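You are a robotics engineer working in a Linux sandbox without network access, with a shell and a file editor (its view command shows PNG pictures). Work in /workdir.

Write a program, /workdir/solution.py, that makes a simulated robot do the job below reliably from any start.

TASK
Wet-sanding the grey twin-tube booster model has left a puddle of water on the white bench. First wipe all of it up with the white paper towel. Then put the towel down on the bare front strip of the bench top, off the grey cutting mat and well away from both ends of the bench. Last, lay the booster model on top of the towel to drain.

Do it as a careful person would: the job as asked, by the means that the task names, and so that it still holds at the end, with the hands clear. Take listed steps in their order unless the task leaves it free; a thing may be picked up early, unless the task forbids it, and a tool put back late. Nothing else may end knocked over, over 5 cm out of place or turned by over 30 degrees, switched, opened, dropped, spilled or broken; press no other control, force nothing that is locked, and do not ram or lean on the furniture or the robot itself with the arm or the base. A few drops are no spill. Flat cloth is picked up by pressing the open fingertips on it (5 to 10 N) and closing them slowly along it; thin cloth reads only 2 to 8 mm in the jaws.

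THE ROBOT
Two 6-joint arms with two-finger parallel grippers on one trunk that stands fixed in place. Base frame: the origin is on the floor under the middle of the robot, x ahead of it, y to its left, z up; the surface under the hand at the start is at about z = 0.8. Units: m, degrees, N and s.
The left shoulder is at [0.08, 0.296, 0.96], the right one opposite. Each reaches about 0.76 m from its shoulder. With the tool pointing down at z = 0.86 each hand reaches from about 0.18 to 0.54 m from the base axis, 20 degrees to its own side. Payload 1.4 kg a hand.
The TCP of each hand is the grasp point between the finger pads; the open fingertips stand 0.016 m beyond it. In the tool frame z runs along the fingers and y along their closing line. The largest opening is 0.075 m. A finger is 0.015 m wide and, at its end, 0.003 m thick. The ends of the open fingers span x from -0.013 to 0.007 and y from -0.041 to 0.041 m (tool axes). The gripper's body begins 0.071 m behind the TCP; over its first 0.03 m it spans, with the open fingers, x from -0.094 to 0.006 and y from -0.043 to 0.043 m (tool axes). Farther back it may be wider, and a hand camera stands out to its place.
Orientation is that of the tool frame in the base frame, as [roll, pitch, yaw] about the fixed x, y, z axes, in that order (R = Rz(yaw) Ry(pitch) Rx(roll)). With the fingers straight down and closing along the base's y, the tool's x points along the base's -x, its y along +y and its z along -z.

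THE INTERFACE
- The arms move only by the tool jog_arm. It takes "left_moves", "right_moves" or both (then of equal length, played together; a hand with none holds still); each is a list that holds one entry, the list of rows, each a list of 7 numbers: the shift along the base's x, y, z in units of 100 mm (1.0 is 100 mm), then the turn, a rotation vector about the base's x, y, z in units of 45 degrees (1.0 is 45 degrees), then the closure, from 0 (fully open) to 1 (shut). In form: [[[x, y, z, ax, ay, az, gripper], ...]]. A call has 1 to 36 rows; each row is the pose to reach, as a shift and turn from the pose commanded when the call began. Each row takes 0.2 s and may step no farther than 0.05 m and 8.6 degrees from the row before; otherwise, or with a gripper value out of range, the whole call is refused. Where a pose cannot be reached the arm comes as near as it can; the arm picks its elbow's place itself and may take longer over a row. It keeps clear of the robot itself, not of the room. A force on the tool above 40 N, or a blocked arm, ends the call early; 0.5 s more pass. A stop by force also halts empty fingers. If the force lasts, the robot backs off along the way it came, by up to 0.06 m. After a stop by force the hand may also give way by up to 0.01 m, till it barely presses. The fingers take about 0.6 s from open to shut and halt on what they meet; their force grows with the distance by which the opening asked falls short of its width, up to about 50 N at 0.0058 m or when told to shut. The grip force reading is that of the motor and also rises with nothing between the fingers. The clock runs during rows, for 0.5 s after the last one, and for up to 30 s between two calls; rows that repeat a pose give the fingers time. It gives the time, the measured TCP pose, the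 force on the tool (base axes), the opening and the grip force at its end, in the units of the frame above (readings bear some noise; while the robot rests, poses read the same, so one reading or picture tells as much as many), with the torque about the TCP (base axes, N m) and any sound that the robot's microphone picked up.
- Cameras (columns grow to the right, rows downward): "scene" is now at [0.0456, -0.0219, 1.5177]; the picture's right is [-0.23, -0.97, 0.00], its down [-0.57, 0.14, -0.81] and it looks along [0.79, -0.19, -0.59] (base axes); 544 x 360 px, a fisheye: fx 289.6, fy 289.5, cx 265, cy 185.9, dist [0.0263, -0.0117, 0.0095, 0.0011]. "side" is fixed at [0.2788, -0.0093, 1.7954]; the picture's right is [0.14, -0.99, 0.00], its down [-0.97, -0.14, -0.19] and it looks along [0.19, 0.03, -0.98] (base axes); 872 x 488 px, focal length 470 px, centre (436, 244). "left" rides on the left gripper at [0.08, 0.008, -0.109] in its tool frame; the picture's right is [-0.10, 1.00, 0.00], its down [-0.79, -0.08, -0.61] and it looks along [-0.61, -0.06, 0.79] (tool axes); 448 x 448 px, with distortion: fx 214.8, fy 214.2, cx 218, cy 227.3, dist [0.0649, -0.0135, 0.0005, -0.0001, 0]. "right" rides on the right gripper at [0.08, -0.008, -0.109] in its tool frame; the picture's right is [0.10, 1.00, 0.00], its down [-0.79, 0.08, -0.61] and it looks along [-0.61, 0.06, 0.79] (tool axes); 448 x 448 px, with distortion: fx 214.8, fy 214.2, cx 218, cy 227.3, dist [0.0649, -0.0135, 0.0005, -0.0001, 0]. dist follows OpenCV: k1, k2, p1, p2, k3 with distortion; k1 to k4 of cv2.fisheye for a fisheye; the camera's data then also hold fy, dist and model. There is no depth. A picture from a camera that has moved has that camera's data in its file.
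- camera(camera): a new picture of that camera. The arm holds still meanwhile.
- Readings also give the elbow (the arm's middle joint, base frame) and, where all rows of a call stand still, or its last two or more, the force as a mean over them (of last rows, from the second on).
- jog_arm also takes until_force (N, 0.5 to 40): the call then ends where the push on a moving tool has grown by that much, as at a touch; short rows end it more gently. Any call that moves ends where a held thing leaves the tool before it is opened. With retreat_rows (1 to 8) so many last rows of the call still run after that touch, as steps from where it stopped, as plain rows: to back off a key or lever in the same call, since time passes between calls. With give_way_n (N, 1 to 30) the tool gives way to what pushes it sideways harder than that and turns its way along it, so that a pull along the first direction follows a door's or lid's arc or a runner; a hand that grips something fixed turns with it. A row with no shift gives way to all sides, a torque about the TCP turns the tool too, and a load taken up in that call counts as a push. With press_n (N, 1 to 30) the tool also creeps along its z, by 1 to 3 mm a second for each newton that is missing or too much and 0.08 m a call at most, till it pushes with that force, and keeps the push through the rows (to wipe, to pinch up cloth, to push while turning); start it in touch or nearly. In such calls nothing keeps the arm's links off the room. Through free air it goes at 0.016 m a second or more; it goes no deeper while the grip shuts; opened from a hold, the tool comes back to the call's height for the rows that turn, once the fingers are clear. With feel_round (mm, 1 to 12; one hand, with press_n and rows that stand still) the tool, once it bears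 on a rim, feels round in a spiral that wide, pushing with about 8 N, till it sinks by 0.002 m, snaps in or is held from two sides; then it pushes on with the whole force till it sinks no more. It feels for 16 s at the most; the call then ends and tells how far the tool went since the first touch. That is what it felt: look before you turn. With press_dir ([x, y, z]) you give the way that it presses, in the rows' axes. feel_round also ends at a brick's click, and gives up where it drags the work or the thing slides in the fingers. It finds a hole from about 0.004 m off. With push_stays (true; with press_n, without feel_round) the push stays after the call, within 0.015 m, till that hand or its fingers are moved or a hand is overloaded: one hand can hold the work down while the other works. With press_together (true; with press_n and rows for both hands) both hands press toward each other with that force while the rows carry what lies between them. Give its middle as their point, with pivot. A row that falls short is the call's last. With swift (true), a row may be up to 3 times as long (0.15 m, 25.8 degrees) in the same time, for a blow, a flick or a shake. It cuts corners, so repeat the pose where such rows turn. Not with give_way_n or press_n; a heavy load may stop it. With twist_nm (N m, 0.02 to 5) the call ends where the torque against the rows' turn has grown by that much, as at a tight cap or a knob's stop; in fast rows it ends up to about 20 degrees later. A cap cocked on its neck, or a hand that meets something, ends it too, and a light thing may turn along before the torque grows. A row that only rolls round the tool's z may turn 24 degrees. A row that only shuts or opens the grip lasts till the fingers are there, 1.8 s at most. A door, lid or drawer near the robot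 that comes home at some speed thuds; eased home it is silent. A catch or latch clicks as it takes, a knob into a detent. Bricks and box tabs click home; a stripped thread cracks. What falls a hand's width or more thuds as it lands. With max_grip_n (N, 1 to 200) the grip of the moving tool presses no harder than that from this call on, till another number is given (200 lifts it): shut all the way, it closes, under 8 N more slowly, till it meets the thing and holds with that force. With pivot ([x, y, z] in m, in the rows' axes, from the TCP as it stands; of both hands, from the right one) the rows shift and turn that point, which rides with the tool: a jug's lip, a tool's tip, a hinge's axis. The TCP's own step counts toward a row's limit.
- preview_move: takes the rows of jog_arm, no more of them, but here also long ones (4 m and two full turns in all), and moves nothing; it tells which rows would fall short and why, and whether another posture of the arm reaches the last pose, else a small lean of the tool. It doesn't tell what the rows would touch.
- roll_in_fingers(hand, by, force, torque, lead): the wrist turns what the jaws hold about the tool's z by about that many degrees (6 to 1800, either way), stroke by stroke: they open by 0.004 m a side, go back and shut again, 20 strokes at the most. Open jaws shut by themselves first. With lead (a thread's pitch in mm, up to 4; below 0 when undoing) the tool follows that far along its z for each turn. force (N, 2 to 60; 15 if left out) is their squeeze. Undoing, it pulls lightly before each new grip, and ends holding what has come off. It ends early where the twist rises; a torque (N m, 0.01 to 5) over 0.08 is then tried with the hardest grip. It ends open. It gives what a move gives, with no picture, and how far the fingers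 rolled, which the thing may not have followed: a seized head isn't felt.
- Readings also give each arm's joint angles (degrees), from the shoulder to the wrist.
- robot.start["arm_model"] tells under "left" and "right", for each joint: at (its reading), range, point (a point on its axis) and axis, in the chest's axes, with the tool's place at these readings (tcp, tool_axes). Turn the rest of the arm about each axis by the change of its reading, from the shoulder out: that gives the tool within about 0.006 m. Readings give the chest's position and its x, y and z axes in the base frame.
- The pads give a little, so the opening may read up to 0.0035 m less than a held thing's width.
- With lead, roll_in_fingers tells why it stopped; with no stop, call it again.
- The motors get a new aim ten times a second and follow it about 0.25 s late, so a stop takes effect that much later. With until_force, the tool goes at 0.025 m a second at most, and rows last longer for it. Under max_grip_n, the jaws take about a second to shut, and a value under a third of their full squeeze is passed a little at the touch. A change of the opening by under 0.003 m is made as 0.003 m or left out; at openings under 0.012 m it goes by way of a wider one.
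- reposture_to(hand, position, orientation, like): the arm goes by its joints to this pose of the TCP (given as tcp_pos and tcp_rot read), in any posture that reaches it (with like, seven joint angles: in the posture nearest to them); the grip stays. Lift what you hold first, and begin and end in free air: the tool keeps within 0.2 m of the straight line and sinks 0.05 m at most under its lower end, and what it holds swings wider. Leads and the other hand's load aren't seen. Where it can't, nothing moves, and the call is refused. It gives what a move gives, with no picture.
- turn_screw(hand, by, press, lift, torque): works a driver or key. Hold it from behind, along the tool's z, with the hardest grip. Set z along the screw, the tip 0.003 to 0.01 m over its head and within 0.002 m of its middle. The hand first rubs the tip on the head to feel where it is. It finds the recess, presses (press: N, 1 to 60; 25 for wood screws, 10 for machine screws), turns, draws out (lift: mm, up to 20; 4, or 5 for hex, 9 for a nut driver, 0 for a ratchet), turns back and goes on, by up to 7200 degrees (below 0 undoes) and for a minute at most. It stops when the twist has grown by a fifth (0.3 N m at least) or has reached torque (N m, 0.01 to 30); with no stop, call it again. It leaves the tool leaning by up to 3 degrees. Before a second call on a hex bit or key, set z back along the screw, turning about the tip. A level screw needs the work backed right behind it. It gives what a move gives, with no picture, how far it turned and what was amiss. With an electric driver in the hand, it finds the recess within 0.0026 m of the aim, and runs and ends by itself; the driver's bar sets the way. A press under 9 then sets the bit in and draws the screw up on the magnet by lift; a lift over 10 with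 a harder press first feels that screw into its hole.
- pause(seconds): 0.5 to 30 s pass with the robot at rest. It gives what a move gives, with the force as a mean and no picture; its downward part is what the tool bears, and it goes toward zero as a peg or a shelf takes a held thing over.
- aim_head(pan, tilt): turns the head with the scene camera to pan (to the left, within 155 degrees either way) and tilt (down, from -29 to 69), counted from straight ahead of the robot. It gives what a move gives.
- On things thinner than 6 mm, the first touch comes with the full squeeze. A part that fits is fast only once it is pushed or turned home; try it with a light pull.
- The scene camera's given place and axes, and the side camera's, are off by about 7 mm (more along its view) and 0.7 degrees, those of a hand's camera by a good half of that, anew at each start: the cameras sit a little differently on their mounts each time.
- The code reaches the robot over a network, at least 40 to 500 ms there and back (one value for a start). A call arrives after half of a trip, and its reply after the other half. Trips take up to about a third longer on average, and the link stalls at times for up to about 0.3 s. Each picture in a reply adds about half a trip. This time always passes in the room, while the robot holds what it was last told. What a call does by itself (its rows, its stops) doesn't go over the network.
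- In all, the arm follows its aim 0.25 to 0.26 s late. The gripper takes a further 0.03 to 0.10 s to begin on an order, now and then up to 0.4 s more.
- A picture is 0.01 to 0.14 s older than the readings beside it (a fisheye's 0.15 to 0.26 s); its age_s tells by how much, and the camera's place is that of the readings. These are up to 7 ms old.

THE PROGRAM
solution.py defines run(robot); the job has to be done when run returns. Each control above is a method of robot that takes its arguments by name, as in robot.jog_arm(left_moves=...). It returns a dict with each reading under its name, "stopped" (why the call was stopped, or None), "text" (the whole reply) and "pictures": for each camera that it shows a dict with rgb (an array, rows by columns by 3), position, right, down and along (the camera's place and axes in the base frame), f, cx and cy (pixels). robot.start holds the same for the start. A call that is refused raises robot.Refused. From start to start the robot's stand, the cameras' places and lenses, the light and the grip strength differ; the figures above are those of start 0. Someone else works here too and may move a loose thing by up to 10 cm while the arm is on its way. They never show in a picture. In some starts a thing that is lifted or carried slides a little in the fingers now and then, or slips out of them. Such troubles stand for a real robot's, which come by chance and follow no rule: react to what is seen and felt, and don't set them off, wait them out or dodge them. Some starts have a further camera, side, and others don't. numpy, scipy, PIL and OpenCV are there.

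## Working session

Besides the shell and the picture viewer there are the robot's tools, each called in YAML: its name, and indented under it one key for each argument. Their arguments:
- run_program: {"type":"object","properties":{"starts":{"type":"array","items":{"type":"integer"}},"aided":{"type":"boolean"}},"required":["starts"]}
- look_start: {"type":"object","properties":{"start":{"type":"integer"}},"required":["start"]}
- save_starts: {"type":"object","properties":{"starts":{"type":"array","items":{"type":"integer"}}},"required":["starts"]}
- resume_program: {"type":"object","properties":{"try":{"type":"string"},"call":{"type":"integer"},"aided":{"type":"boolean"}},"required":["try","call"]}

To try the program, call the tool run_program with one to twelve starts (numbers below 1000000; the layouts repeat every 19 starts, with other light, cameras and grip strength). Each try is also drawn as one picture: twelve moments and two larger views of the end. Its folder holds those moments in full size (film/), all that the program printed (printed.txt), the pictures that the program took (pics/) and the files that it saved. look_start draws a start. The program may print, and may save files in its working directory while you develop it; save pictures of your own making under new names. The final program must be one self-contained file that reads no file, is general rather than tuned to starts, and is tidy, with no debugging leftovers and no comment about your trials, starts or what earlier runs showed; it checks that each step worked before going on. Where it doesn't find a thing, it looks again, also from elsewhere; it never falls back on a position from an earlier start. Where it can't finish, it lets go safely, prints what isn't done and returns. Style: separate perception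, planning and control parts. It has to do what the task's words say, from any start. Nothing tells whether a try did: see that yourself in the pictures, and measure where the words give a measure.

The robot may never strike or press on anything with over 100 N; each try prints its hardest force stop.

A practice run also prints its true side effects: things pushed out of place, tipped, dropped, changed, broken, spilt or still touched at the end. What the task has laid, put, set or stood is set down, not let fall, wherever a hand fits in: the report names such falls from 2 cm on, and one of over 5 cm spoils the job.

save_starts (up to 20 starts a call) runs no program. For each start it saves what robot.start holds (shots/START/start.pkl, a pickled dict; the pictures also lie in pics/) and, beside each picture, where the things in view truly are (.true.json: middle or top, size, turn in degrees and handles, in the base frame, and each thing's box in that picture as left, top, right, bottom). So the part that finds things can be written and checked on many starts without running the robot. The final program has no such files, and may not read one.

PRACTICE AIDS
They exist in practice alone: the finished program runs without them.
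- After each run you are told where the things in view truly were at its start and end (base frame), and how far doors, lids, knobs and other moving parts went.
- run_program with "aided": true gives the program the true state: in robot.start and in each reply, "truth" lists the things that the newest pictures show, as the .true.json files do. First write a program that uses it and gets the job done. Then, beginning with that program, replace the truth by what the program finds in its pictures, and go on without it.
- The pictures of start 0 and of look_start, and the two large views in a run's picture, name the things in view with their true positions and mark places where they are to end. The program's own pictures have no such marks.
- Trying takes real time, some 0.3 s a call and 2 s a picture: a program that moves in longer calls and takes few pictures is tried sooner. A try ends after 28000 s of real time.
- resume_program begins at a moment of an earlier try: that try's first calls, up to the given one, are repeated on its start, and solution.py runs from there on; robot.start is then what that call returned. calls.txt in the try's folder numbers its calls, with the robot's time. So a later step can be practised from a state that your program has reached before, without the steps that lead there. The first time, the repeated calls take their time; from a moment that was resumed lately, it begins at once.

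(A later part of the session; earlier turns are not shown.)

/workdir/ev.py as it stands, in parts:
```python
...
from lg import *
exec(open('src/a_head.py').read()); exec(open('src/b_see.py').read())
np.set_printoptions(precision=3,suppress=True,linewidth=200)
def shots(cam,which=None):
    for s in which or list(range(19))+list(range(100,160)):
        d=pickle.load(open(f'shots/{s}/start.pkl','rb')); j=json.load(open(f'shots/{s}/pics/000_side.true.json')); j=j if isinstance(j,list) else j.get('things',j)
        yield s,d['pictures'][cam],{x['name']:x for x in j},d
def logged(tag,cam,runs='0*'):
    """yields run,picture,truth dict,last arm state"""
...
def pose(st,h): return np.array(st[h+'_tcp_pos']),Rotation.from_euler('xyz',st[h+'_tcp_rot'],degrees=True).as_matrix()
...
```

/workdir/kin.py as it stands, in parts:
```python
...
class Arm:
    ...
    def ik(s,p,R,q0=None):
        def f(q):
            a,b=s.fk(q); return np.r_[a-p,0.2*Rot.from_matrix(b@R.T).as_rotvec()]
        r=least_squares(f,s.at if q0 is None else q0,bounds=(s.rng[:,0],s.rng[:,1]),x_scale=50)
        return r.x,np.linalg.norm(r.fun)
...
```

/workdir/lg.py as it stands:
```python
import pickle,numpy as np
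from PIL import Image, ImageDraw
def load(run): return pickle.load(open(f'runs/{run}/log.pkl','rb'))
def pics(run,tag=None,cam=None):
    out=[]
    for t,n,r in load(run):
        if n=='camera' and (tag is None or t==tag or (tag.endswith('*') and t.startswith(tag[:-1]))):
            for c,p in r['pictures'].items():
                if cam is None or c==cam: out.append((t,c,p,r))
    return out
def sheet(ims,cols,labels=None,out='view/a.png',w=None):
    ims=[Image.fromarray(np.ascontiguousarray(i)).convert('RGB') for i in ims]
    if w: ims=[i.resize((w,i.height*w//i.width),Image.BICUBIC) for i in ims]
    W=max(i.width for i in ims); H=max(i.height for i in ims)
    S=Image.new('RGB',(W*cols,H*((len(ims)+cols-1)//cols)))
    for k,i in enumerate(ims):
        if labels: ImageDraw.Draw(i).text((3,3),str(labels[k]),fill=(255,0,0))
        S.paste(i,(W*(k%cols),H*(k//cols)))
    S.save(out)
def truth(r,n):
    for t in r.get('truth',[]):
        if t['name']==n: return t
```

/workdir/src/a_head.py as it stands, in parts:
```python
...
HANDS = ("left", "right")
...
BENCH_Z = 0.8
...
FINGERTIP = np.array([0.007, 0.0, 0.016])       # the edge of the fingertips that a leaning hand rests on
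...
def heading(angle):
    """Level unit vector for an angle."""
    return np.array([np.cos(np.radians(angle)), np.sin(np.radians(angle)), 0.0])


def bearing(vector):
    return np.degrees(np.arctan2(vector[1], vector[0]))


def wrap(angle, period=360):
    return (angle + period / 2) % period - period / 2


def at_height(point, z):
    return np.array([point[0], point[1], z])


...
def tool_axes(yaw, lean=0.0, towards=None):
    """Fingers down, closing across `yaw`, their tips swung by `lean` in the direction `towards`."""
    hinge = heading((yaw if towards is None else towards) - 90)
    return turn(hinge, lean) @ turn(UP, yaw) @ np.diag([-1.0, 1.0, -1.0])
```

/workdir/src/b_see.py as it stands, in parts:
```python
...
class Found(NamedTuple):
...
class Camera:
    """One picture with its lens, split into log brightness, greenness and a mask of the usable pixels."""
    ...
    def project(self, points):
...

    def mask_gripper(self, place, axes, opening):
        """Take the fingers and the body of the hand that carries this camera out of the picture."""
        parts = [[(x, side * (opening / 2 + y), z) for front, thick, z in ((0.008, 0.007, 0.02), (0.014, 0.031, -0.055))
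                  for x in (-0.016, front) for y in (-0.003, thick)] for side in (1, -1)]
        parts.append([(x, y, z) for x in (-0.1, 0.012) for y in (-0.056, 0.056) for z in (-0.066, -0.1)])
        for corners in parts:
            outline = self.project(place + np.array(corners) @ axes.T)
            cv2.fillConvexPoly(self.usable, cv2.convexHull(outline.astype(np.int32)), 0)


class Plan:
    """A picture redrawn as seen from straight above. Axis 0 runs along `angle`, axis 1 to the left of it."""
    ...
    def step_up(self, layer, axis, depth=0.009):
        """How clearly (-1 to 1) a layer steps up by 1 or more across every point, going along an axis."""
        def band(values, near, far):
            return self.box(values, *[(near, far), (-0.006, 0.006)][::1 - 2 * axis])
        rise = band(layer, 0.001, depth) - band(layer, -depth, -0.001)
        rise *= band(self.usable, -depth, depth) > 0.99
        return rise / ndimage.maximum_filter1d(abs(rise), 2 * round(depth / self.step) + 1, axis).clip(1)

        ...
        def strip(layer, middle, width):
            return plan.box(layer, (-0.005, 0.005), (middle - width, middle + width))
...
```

View /workdir/view/a.png

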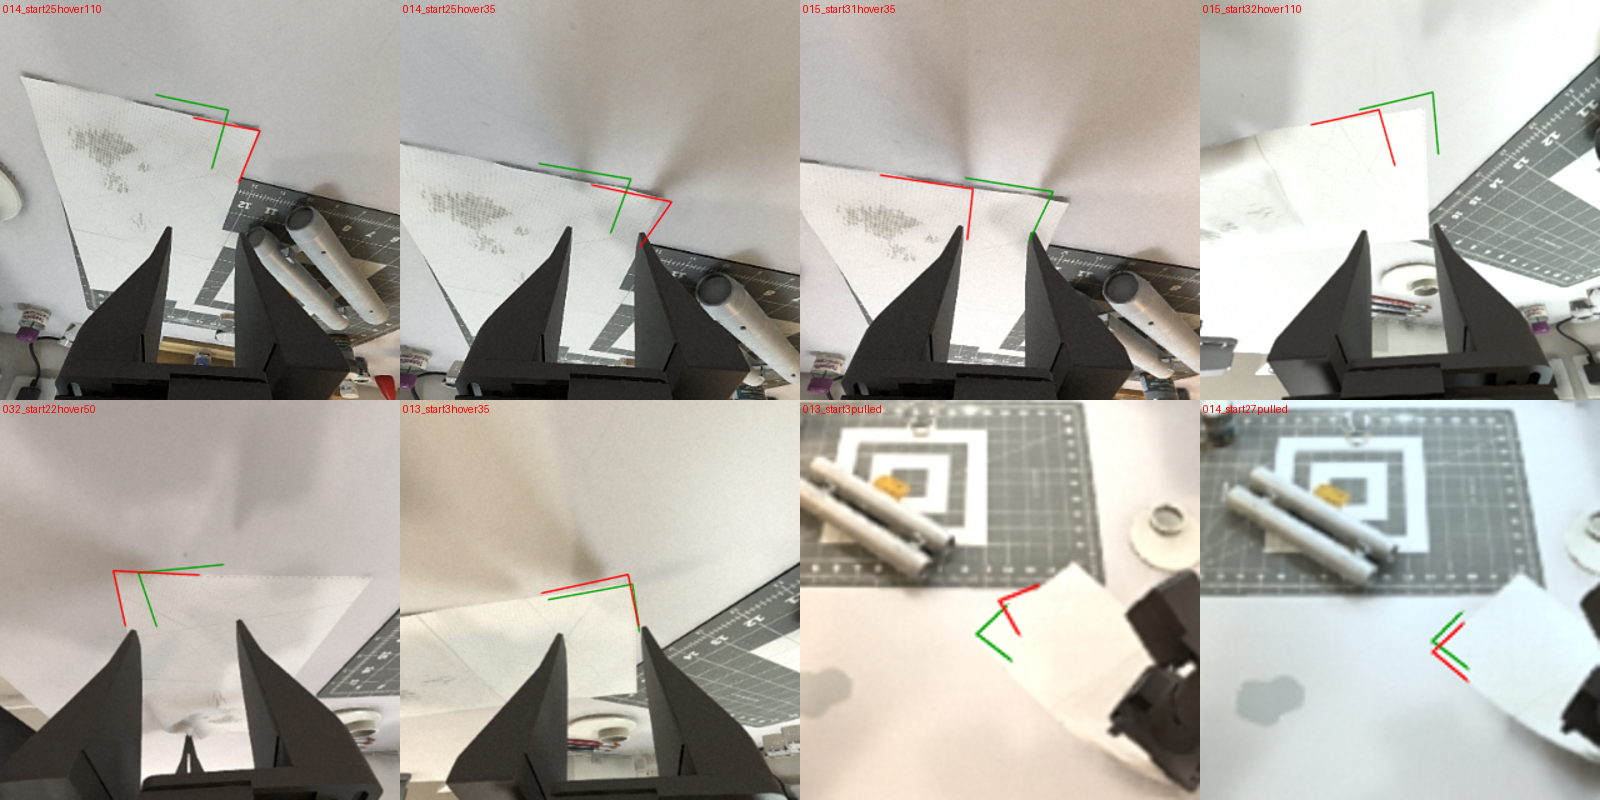

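```bash
cd /workdir && python - <<'EOF'
s=open('src/b_see.py').read()
s=s.replace('''    def mask_gripper(self''','''    def fingertip_error(self, place, axes):
        """How far (tool axes) this hand camera is off its given place, from where its shut fingers end."""
        tip = place + axes @ FINGERTIP
        expected = self.project(tip)
        left, top = np.round(expected).astype(int) - 30
        window = np.exp(self.bright[top:top + 61, left:left + 61])
        patches, _ = ndimage.label(window < np.mean(np.percentile(window, [2, 70])))
        fingers = patches[-1, window[-1].argmin()]
        rows, columns = np.nonzero(patches == fingers)
        if not fingers or rows.min() < 5:
            return np.zeros(3)
        seen = np.array([left + columns[rows < rows.min() + 6].mean(), top + rows.min() - 0.5])
        return axes.T @ self.axes[:2].T @ ((expected - seen) / self.focal * np.linalg.norm(tip - self.position))

    def mask_gripper(self''')
s+='''class Strip(NamedTuple):
    """The bare part of the bench: x of its front edge and of the mat, y as far as the front edge was seen."""
    front: float
    back: float
    right: float
    left: float
    score: float


def find_strip(camera):
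    plan = Plan(camera, np.array([0.42, 0.0, BENCH_Z]), (0.36, 1.0), 0.003)
    steps = plan.step_up(plan.bright / 0.12, 0, depth=0.012)
    x, y = plan.points[:, 0, 0], plan.points[0, :, 1]
    profile = steps[:, abs(y) < 0.35].mean(axis=1)
    front = np.where(x < 0.4, profile, -1).argmax()
    back = np.where((x > x[front] + 0.1) & (profile < -0.5 * abs(profile[x > x[front] + 0.1].min())))[0][:6]
    if not len(back):
        return None
    back = back[profile[back].argmin()]
    edge = y[ndimage.uniform_filter1d(steps[max(front - 4, 0):front + 5].max(axis=0), 17) > 0.6]
    if not len(edge):
        return None
    return Strip(x[front], x[back], edge[0], edge[-1], float(min(profile[front], -3 * profile[back])))


def bench_contrast(camera, strip, middle, blur):
    """A plan of the strip, and how much darker and how much greener than the bench around it each point is."""
    centre = np.array([(strip.front + strip.back) / 2, middle, BENCH_Z])
    plan = Plan(camera, centre, ((strip.back - strip.front) / 2 - 0.015, 0.38), 0.002)
    seen = plan.usable > 0.99
    if seen.mean() < 0.2:
        return plan, 0 * plan.bright, 0 * plan.green
    white = np.median(plan.bright[seen])
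    seen &= ndimage.minimum_filter(plan.bright, 5) > white - 0.8
    bright = np.where(seen, plan.bright - white, 0)
    around = cv2.medianBlur((bright * 200 + 160).clip(0, 255).astype(np.uint8), 71) / 200 - 0.8
    terms = np.stack([plan.along ** i * plan.across ** j for i in range(2) for j in range(4 - 2 * i)], axis=-1)
    green, bare = cv2.GaussianBlur(np.where(seen, plan.green, np.median(plan.green[seen])), (0, 0), blur / 0.002), seen
    for _ in range(4):
        greener = green - terms @ np.linalg.lstsq(terms[bare], green[bare], rcond=None)[0]
        bare = seen & (abs(greener) <= np.percentile(abs(greener[seen]), 70))
    return plan, cv2.GaussianBlur(around - bright, (0, 0), 1.5) * seen, greener * seen


def find_water(camera, strip, middle, hidden=None):
    """The largest patch on the strip that is both darker and greener than the bench. Its score is its area."""
    plan, darker, greener = bench_contrast(camera, strip, middle, 0.004)
    wet = np.minimum(darker / 0.15, greener / 0.01)
    patches, count = ndimage.label((wet > 0.4) & (True if hidden is None else ~hidden(plan.points)))
    if not count:
        return None
    patch = patches == 1 + np.argmax(ndimage.sum(wet.clip(0, 1), patches, range(1, count + 1)))
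    points = plan.points[patch]
    low, high = points.min(axis=0), points.max(axis=0)
    return Found((low + high) / 2, 0.0, float(wet[patch].clip(0, 1).sum() * plan.step ** 2), tuple(high - low)[:2])


def find_laid_towel(camera, strip, middle):
    """The towel on the strip in whatever shape: middle, direction, length and width. Its score is its area."""
    plan, _, greener = bench_contrast(camera, strip, middle, 0.006)
    patches, count = ndimage.label(ndimage.binary_opening(greener > 0.006, np.ones((9, 9))))
    if not count:
        return None
    patch = patches == 1 + np.argmax(np.bincount(patches.ravel())[1:])
    points = plan.points[ndimage.binary_fill_holes(patch)]
    spread, directions = np.linalg.eigh(np.cov(points[:, :2].T))
    return Found(points.mean(axis=0), wrap(bearing(directions[:, 1]) - 90, 180) + 90,
                 len(points) * plan.step ** 2, tuple(np.sqrt(12 * spread[::-1])))


'''
open('src/b_see.py','w').write(s)
EOF
cat > ev3.py <<'EOF'
from ev import *
for h in HANDS:
    E=[]
    for run,p,T,st in logged('pinched',h):
        c=Camera(p); E.append(c.fingertip_error(*pose(st,h))*1000)
    print(h,len(E),np.percentile(E,[0,10,50,90,100],axis=0).T.round(1).tolist())
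for name,src in(('side',((s,p,T) for s,p,T,d in shots('side'))),('scene',((r,p,T) for r,p,T,st in logged('survey','scene'))),('scene0',((s,p,T) for s,p,T,d in shots('scene',[126,149,135,10,3,5,128,125])))):
    E=[]
    for s,p,T in src:
        c=Camera(p); y0=T['twin booster model']['centre'][1]-0.096; S=find_strip(c)
        if S is None: print(s,'no strip'); continue
        w=find_water(c,S,0.0)
        E.append([*S,*(w.place[:2]-[0,y0]),w.score*1e4,*w.size] if w else [*S,0,0,0,0,0])
        if name!='side' or abs(E[-1][5]-0.355)>0.02 or abs(E[-1][6]-0.14)>0.02 or abs(S.back-0.506)>0.02 or abs(S.front-0.19)>0.02: print(s,np.array(E[-1]))
    print(name,len(E),np.percentile(E,[0,10,50,90,100],axis=0).T.round(3).tolist())
for run,p,T,st in logged('laid boo','scene'):
    c=Camera(p); S=find_strip(c); t=find_laid_towel(c,S,0.05); w=find_water(c,S,0.05); print(run,(t.place-T['paper towel']['centre'])[:2]*1000,round(t.angle),np.array(t.size),round(t.score,4),T['paper towel']['lies_open'],w and (w.place,w.score*1e4))
EOF
python ev3.py
```

```text
left 36 [[-7.6, -6.0, -2.1, 3.1, 4.1], [-10.0, -4.0, 0.5, 6.2, 9.0], [-6.1, -4.6, -1.6, 2.4, 3.4]]
right 31 [[-11.8, -7.6, -4.0, -0.0, 3.3], [-12.1, -6.3, -1.2, 3.8, 16.7], [-9.8, -6.2, -2.9, -0.0, 2.7]]
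0 [ 0.162  0.78  -0.447  0.837  0.825  0.26  -0.228 83.272  0.166  0.142]
1 [  0.165   0.78   -0.078   0.852   0.525   0.637   0.205 161.945   0.254   0.194]
2 [  0.165   0.777  -0.264   0.426   0.522   0.617   0.174 146.83    0.224   0.214]
3 [  0.156   0.777  -0.015   0.903   0.471   0.665   0.051 107.178   0.15    0.15 ]
4 [  0.165   0.78   -0.066   0.477   0.587   0.376  -0.11  171.268   0.296   0.236]
5 [  0.156   0.777  -0.33    0.39    0.617   0.617   0.191 131.316   0.238   0.222]
6 [  0.165   0.78   -0.459   0.822   0.619   0.293  -0.244 139.509   0.226   0.244]
7 [  0.168   0.777  -0.525   0.522   0.911   0.32   -0.226 121.243   0.276   0.164]
8 [ 0.162  0.777 -0.912  0.441  0.3    0.588  0.183 92.25   0.162  0.214]
9 [  0.159   0.777  -0.255   0.45    0.507   0.664   0.046 107.798   0.152   0.152]
10 [  0.162   0.777  -0.297   0.444   0.478   0.622   0.155 177.332   0.238   0.268]
11 [  0.162   0.777  -0.444   0.342   0.318   0.624   0.189 134.493   0.242   0.21 ]
12 [  0.162   0.777  -0.441   0.603   0.649   0.586   0.187 106.353   0.166   0.222]
13 [  0.171   0.78   -0.525   0.516   0.875   0.678   0.054 107.584   0.154   0.152]
14 [  0.162   0.777  -0.021   0.48    0.53    0.354  -0.137 128.431   0.206   0.174]
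15 [  0.168   0.78   -0.066   0.72    0.597   0.631   0.185 125.234   0.242   0.214]
16 [ 0.156  0.777 -0.039  0.717  0.419  0.666  0.056 99.954  0.152  0.152]
17 [  0.168   0.78   -0.528   0.57    0.743   0.313  -0.277 129.343   0.262   0.154]
18 [ 0.162  0.777 -0.885  0.459  0.54   0.578  0.197 95.747  0.142  0.202]
100 [  0.165   0.78   -0.222   0.474   0.574   0.627   0.184 120.252   0.234   0.22 ]
101 [  0.168   0.777  -0.453   0.825   0.73    0.278  -0.25  130.545   0.192   0.248]
102 [  0.159   0.777  -0.444   0.501   0.676   0.285  -0.185 141.336   0.222   0.174]
103 [  0.174   0.78   -0.795   0.438   0.411   0.681   0.042 106.25    0.168   0.154]
104 [  0.309   0.777  -0.204   0.228   0.281   0.575   0.182 108.74    0.136   0.216]
105 [  0.159   0.777  -0.159   0.588   0.616   0.586   0.185 119.46    0.164   0.23 ]
106 [  0.168   0.78   -0.453   0.456   0.54    0.625   0.181 128.761   0.23    0.218]
107 [  0.168   0.78   -0.405   0.537   0.733   0.313  -0.224 180.624   0.254   0.246]
108 [  0.162   0.78   -0.057   0.48    0.387   0.617   0.184 116.987   0.216   0.22 ]
109 [  0.168   0.78   -0.75    0.498   0.615   0.591   0.192 102.572   0.162   0.22 ]
110 [  0.165   0.777  -0.357   0.447   0.296   0.615   0.19  153.563   0.22    0.218]
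111 [  0.162   0.78   -0.273   0.465   0.39    0.612   0.186 105.782   0.21    0.22 ]
112 [ 0.165  0.777 -0.441  0.447  0.487  0.587  0.182 98.563  0.16   0.222]
113 [  0.168   0.78   -0.453   0.36    0.341   0.628   0.178 143.107   0.24    0.216]
114 [ 0.171  0.777 -0.555  0.264  0.839  0.677  0.051 65.433  0.154  0.15 ]
115 [  0.153   0.777  -0.438   0.414   0.591   0.619   0.19  136.233   0.244   0.212]
116 [  0.156   0.777  -0.087   0.48    0.553   0.62    0.188 169.776   0.244   0.224]
117 [  0.291   0.777  -0.186   0.249   0.279   0.569   0.191 120.887   0.122   0.214]
118 [  0.159   0.777  -0.06    0.603   0.468   0.67    0.053 112.768   0.156   0.158]
119 [  0.165   0.78   -0.084   0.639   0.438   0.601   0.186 106.066   0.182   0.224]
120 [  0.159   0.777  -0.447   0.435   0.354   0.577   0.184 103.851   0.158   0.216]
121 [  0.162   0.777  -0.444   0.417   0.777   0.631   0.179 171.107   0.26    0.222]
122 [  0.195   0.78   -0.348   0.912   0.725   0.343  -0.15  187.274   0.256   0.212]
123 [ 0.171  0.777 -0.411  0.444  0.384  0.589  0.186 95.747  0.146  0.216]
124 [  0.174   0.777  -0.501   0.639   0.775   0.326  -0.211 115.408   0.274   0.174]
125 [  0.165   0.78   -0.447   0.756   0.868   0.315  -0.212 142.86    0.27    0.24 ]
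126 [  0.162   0.777  -0.336   0.432   0.429   0.57    0.178 133.022   0.134   0.208]
127 [  0.159   0.777  -0.972   0.441   0.338   0.623   0.189 165.045   0.242   0.202]
128 [  0.165   0.78   -0.444   0.504   0.643   0.63    0.183 118.031   0.24    0.222]
129 [  0.162   0.777  -0.438   0.447   0.527   0.631   0.183 174.965   0.26    0.216]
130 [  0.165   0.777  -0.024   0.477   0.528   0.356  -0.093 137.401   0.23    0.192]
131 [  0.168   0.777  -0.198   0.39    0.457   0.592   0.179 113.411   0.16    0.222]
132 [  0.162   0.777  -0.078   0.468   0.507   0.251  -0.121 117.811   0.148   0.164]
133 [  0.162   0.777  -0.219   0.321   0.297   0.601   0.19  133.9     0.196   0.216]
134 [  0.168   0.777  -0.411   0.327   0.725   0.623   0.187 134.581   0.23    0.214]
135 [  0.162   0.777  -0.9     0.459   0.513   0.67    0.051 108.95    0.182   0.148]
136 [  0.15    0.777  -0.843   0.429   0.401   0.573   0.178 117.182   0.16    0.212]
137 [  0.165   0.777  -0.471   0.444   0.616   0.627   0.166 149.087   0.24    0.218]
138 [  0.177   0.777  -0.441   0.549   0.843   0.307  -0.212 157.307   0.228   0.256]
139 [  0.162   0.777  -0.441   0.48    0.561   0.58    0.185 100.541   0.154   0.22 ]
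140 [  0.159   0.777  -0.438   0.339   0.666   0.584   0.188 101.456   0.164   0.22 ]
141 [  0.168   0.78   -0.111   0.582   0.589   0.303  -0.186 143.5     0.218   0.178]
142 [  0.156   0.78   -0.009   0.474   0.513   0.272  -0.124 103.765   0.144   0.148]
143 [  0.153   0.78   -0.969   0.456   0.423   0.63    0.182 161.794   0.268   0.22 ]
144 [  0.156   0.777  -0.357   0.345   0.58    0.588   0.186 109.227   0.168   0.224]
145 [  0.159   0.777  -0.369   0.441   0.54    0.581   0.183 100.254   0.158   0.218]
146 [  0.192   0.777  -0.312   0.411   0.248   0.569   0.19  115.245   0.138   0.22 ]
147 [  0.165   0.78   -0.441   0.441   0.63    0.616   0.19  110.813   0.212   0.216]
148 [ 0.171  0.777 -0.573  0.159  0.389  0.572  0.178 81.805  0.12   0.2  ]
149 [  0.165   0.777  -0.441   0.573   0.643   0.59    0.181 101.411   0.166   0.218]
150 [  0.159   0.777  -0.096   0.561   0.581   0.624   0.185 123.989   0.24    0.23 ]
151 [  0.168   0.78   -0.459   0.486   0.573   0.589   0.169 105.293   0.158   0.212]
152 [  0.351   0.777  -0.078   0.612   0.306   0.583   0.183 112.59    0.166   0.222]
153 [  0.174   0.78   -0.447   0.96    0.48    0.639   0.185 142.063   0.252   0.21 ]
154 [  0.156   0.777  -0.447   0.495   0.623   0.596   0.189 101.777   0.188   0.218]
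155 [  0.156   0.78   -0.579   0.474   0.896   0.673   0.052 115.144   0.158   0.156]
156 [  0.168   0.78   -0.312   0.438   0.782   0.632   0.183 132.929   0.24    0.222]
157 [ 0.168  0.777 -0.189  0.642  0.457  0.579  0.182 90.289  0.142  0.222]
158 [  0.159   0.777   0.036   0.48    0.442   0.358  -0.116 125.962   0.192   0.188]
159 [  0.156   0.78   -0.441   0.363   0.643   0.667   0.048 114.385   0.194   0.154]
side 79 [[0.15, 0.156, 0.165, 0.174, 0.351], [0.777, 0.777, 0.777, 0.78, 0.78], [-0.972, -0.613, -0.438, -0.065, 0.036], [0.159, 0.344, 0.474, 0.727, 0.96], [0.248, 0.334, 0.54, 0.778, 0.911], [0.251, 0.312, 0.591, 0.666, 0.681], [-0.277, -0.211, 0.181, 0.19, 0.205], [65.433, 99.675, 118.031, 162.565, 187.274], [0.12, 0.146, 0.194, 0.257, 0.296], [0.142, 0.154, 0.216, 0.23, 0.268]]
013_start1 [ 0.174  0.777 -0.828  0.75   0.999  0.674 -0.017 25.869  0.15   0.038]
013_start3 [ 0.171  0.777 -0.642  0.786  0.967  0.545  0.185 62.409  0.078  0.222]
014_start20 [ 0.156  0.777 -0.834  0.819  1.     0.564  0.188 77.561  0.144  0.22 ]
014_start21 [  0.159   0.777  -0.831   0.771   0.994   0.55    0.155 104.348   0.124   0.264]
014_start22 [ 0.177  0.777 -0.822  0.828  1.     0.579  0.179 91.997  0.12   0.244]
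014_start23 [ 0.174  0.777 -0.744  0.804  0.825  0.545  0.148 34.91   0.072  0.124]
014_start24 [ 0.165  0.777 -0.762  0.765  0.999  0.561  0.185 90.453  0.124  0.218]
014_start25 [ 0.189  0.777 -0.882  0.759  0.963  0.582  0.164 92.041  0.122  0.264]
014_start26 [ 0.171  0.777 -0.795  0.798  0.951  0.545  0.189 66.902  0.074  0.226]
014_start27 [ 0.171  0.777 -0.807  0.711  0.985  0.558  0.177 74.449  0.132  0.218]
014_start28 [ 0.18   0.777 -0.771  0.792  0.939  0.585  0.189 72.674  0.138  0.218]
014_start29 [ 0.171  0.777 -0.747  0.738  0.813  0.58   0.169 78.353  0.168  0.226]
015_start30 [  0.189   0.777  -0.843   0.735   0.863   0.584   0.165 106.748   0.138   0.27 ]
015_start31 [ 0.177  0.777 -0.885  0.816  0.959  0.579  0.157 81.1    0.124  0.266]
015_start32 [  0.174   0.777  -0.786   0.768   0.98    0.634   0.178 124.053   0.254   0.224]
015_start33 [  0.168   0.777  -0.798   0.825   0.999   0.632   0.196 141.845   0.26    0.226]
032_start22 [ 0.177  0.777 -0.822  0.828  1.     0.582  0.181 93.502  0.126  0.24 ]
032_start26 [ 0.171  0.777 -0.795  0.798  0.951  0.545  0.189 66.9    0.074  0.226]
032_start30 [  0.189   0.777  -0.846   0.738   0.863   0.584   0.164 106.784   0.138   0.272]
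scene 19 [[0.156, 0.164, 0.174, 0.189, 0.189], [0.777, 0.777, 0.777, 0.777, 0.777], [-0.885, -0.853, -0.807, -0.746, -0.642], [0.711, 0.737, 0.786, 0.826, 0.828], [0.813, 0.855, 0.967, 1.0, 1.0], [0.545, 0.545, 0.579, 0.633, 0.674], [-0.017, 0.154, 0.178, 0.189, 0.196], [25.869, 56.909, 81.1, 110.238, 141.845], [0.072, 0.074, 0.126, 0.185, 0.26], [0.038, 0.199, 0.226, 0.267, 0.272]]
126 [  0.165   0.777  -0.615   0.321   0.79    0.632   0.174 145.279   0.258   0.22 ]
149 [  0.375   0.777  -0.999   0.78    0.151   0.588   0.086 131.937   0.184   0.256]
135 [ 0.177  0.483 -0.789  0.762  0.713  0.368  0.122 19.184  0.056  0.066]
10 [ 0.195  0.777 -0.009  0.864  0.486  0.538 -0.033  3.126  0.072  0.016]
3 [ 0.18   0.51  -0.843  0.495  0.726  0.376  0.131 18.275  0.054  0.07 ]
5 [ 0.393  0.777 -0.999  0.711  0.099  0.553  0.076 26.254  0.076  0.088]
128 [ 0.288  0.78  -0.822  0.708  0.018  0.544  0.068 62.892  0.072  0.156]
125 [ 0.195  0.498 -0.84   0.615  0.941  0.364  0.148 21.941  0.056  0.064]
scene0 8 [[0.165, 0.173, 0.195, 0.38, 0.393], [0.483, 0.493, 0.777, 0.778, 0.78], [-0.999, -0.999, -0.831, -0.433, -0.009], [0.321, 0.443, 0.71, 0.805, 0.864], [0.018, 0.075, 0.599, 0.836, 0.941], [0.364, 0.367, 0.541, 0.601, 0.632], [-0.033, 0.038, 0.104, 0.156, 0.174], [3.126, 13.73, 24.098, 135.94, 145.279], [0.054, 0.055, 0.072, 0.206, 0.258], [0.016, 0.05, 0.079, 0.231, 0.256]]
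013_start3 [ 295.827 -193.361] 167 [0.29  0.155] 0.0428 0.6 (array([ 0.555, -0.04 ,  0.8  ]), 80.00202302255015)
014_start24 [ 300.782 -182.665] 172 [0.271 0.151] 0.0389 0.63 (array([ 0.549, -0.072,  0.8  ]), 85.94980082574605)
014_start25 [ 307.193 -187.52 ] 168 [0.25  0.155] 0.0364 0.64 (array([ 0.59 , -0.041,  0.8  ]), 74.52636199689385)
014_start28 [ 311.259 -191.227] 170 [0.254 0.16 ] 0.0388 0.61 (array([ 0.626, -0.043,  0.8  ]), 104.20885539242215)
014_start29 [ 309.51  -192.835] 171 [0.272 0.146] 0.0374 0.62 (array([0.579, 0.124, 0.8  ]), 78.55567609539935)
015_start32 [ 323.103 -199.808] 169 [0.265 0.156] 0.0392 0.62 (array([0.551, 0.128, 0.8  ]), 83.4236649236952)
032_start22 [ 322.084 -184.024] 168 [0.248 0.16 ] 0.0384 0.62 (array([ 0.577, -0.045,  0.8  ]), 72.09848005910828)
032_start30 [ 335.894 -173.886] 169 [0.252 0.157] 0.0369 0.56 (array([0.584, 0.165, 0.8  ]), 103.4242031786829)
```

```bash
cd /workdir && python - <<'EOF'
s=open('src/b_see.py').read()
old=s[s.index("def find_strip"):s.index("def bench_contrast")]
new='''def find_strip(camera):
    """Going away from the robot, the picture turns white at the front edge and dark again at the mat."""
    plan = Plan(camera, np.array([0.4, 0.0, BENCH_Z]), (0.33, 1.0), 0.003)
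    steps = plan.step_up(plan.bright / 0.12, 0, depth=0.012)[9:-9]
    x, y = plan.points[9:-9, 0, 0], plan.points[0, :, 1]
    profile = steps[:, abs(y) < 0.35].mean(axis=1)
    rises = np.flatnonzero((profile == ndimage.maximum_filter1d(profile, 7)) & (profile > 0.5))
    falls = np.flatnonzero((profile == ndimage.minimum_filter1d(profile, 7)) & (profile < -0.2))
    if not len(rises) or not any(x[falls] > x[rises[0]] + 0.15):
        return None
    back = falls[x[falls] > x[rises[0]] + 0.15][0]
    front = rises[x[rises] < x[back] - 0.15][-1]
    edge = y[ndimage.uniform_filter1d(steps[max(front - 10, 0):front + 5].max(axis=0), 17) > 0.5]
    return Strip(x[front], x[back], edge.min(initial=0), edge.max(initial=0), float(profile[front] - profile[back]))


'''
open('src/b_see.py','w').write(s.replace(old,new))
EOF
cat > ev3.py <<'EOF'
from ev import *
def free(d): return max(d['left_tcp_pos'][0],d['right_tcp_pos'][0])<0.2
for name,src in(('side',((s,p,T) for s,p,T,d in shots('side') if free(d))),('scene',((r,p,T) for r,p,T,st in logged('survey','scene'))),('scene0',((s,p,T) for s,p,T,d in shots('scene',[126,149,135,10,3,5,128,125])))):
    E=[]
    for s,p,T in src:
        c=Camera(p); y0=T['twin booster model']['centre'][1]-0.096; S=find_strip(c)
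        if S is None: print(s,'no strip',end='; '); continue
        w=find_water(c,S,0.0)
        E.append([*S,*(w.place[:2]-[0,y0]),w.score*1e4,*w.size] if w else [*S,0,0,0,0,0])
        if abs(E[-1][5]-0.365)>0.025 or abs(E[-1][6]-0.14)>0.02 or abs(S.back-0.506)>0.025 or abs(S.front-0.19)>0.025: print(s,np.array(E[-1]))
    if E: print(name,len(E),np.percentile(E,[0,10,50,90,100],axis=0).T.round(3).tolist())
for run,p,T,st in logged('laid boo','scene'):
    c=Camera(p); S=find_strip(c); t=find_laid_towel(c,S,0.05); w=find_water(c,S,0.05); print(run,(t.place-T['paper towel']['centre'])[:2]*1000,round(t.angle),np.array(t.size),round(t.score,4),T['paper towel']['lies_open'],w and (w.place,round(w.score*1e4,1)))
EOF
python ev3.py
```

```text
013_start1 [ 0.199  0.508 -0.888  0.807  1.403  0.369  0.12  19.774  0.052  0.072]
scene 19 [[0.184, 0.191, 0.199, 0.214, 0.214], [0.487, 0.492, 0.508, 0.52, 0.52], [-0.921, -0.913, -0.87, -0.796, -0.672], [0.753, 0.782, 0.825, 0.849, 0.849], [1.109, 1.339, 1.406, 1.501, 1.539], [0.35, 0.357, 0.368, 0.381, 0.382], [0.12, 0.123, 0.131, 0.135, 0.138], [17.944, 20.515, 25.815, 29.96, 31.493], [0.052, 0.055, 0.058, 0.06, 0.062], [0.066, 0.072, 0.072, 0.074, 0.076]]
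126 [ 0.19   0.502 -0.894  0.438  1.086  0.48  -0.413  2.611  0.012  0.034]
149 no strip; 10 no strip; 3 [ 0.202  0.475 -0.864  0.558  1.087  0.375  0.13  16.341  0.054  0.068]
5 no strip; 128 no strip; scene0 4 [[0.19, 0.192, 0.199, 0.202, 0.202], [0.475, 0.478, 0.49, 0.5, 0.502], [-0.942, -0.928, -0.879, -0.858, -0.855], [0.438, 0.474, 0.618, 0.749, 0.78], [1.086, 1.086, 1.144, 1.28, 1.315], [0.364, 0.365, 0.372, 0.449, 0.48], [-0.413, -0.252, 0.126, 0.143, 0.148], [2.611, 6.73, 17.638, 20.981, 21.858], [0.012, 0.025, 0.054, 0.055, 0.056], [0.034, 0.043, 0.065, 0.067, 0.068]]
013_start3 [  3.364 -56.667] 78 [0.16  0.094] 0.0145 0.6 (array([0.339, 0.029, 0.8  ]), 17.7)
014_start24 [ 0.516 -7.321] 92 [0.267 0.1  ] 0.0244 0.63 (array([0.326, 0.143, 0.8  ]), 37.6)
014_start25 [22.631  3.423] 94 [0.272 0.101] 0.0233 0.64 (array([0.331, 0.166, 0.8  ]), 39.1)
014_start28 [17.63  -4.237] 97 [0.262 0.1  ] 0.0247 0.61 (array([0.327, 0.185, 0.8  ]), 48.5)
014_start29 [ 4.851 -9.118] 88 [0.256 0.091] 0.0219 0.62 (array([ 0.334, -0.05 ,  0.8  ]), 20.0)
015_start32 [ 10.94  -11.845] 88 [0.26  0.088] 0.0224 0.62 (array([0.283, 0.117, 0.8  ]), 7.7)
032_start22 [18.02   2.236] 81 [0.276 0.098] 0.0256 0.62 (array([0.375, 0.219, 0.8  ]), 20.6)
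032_start30 [23.336 -1.691] 93 [0.26  0.077] 0.0198 0.56 (array([0.309, 0.143, 0.8  ]), 42.1)
```

```bash
cd /workdir && python - <<'EOF'
from kin import *
exec(open('src/a_head.py').read())
def reach(arm,sh,ang,R,z=0.824):
    lo,hi=0.35,0.8
    for _ in range(7):
        m=(lo+hi)/2; p=at_height(sh+m*heading(ang),z); q,e=arm.ik(p,R)
        if e>0.001: q,e=arm.ik(p,R,np.array([ang*(1 if arm is Rr else 1),40,80,0,90,0.]).clip(arm.rng[:,0]+1,arm.rng[:,1]-1))
        if e<0.001: lo=m
        else: hi=m
    return round(lo,3)
sh=np.array([0.06,0.3,0])
for lean in(0,10,20,30,40,50,60): print(lean,[reach(L,sh,ang,tool_axes(-126,lean,-36)) for ang in(-5,-20,-36)],[reach(Rr,sh*[1,-1,1],ang,tool_axes(54,lean)) for ang in(30,45)],[reach(Rr,sh*[1,-1,1],ang,tool_axes(8,lean)) for ang in(25,)])
for y0 in(-.05,0,.05):
    c=np.array([0.603,y0+0.096,0])-0.022*heading(-36); print(y0,np.linalg.norm(c-sh),bearing(c-sh))
EOF
```

```text
0 [0.547, 0.536, 0.522] [0.484, 0.484] [0.484]
10 [0.586, 0.579, 0.564] [0.522, 0.522] [0.522]
20 [0.505, 0.621, 0.61] [0.561, 0.564] [0.564]
30 [0.656, 0.659, 0.649] [0.603, 0.61] [0.607]
40 [0.691, 0.695, 0.688] [0.642, 0.649] [0.645]
50 [0.719, 0.726, 0.719] [0.677, 0.688] [0.684]
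60 [0.74, 0.751, 0.74] [0.705, 0.719] [0.716]
-0.05 0.5778848310786268 -24.65522907843572
0 0.5588774512769471 -19.991422713203672
0.05 0.543817187206197 -15.034741015295191
```

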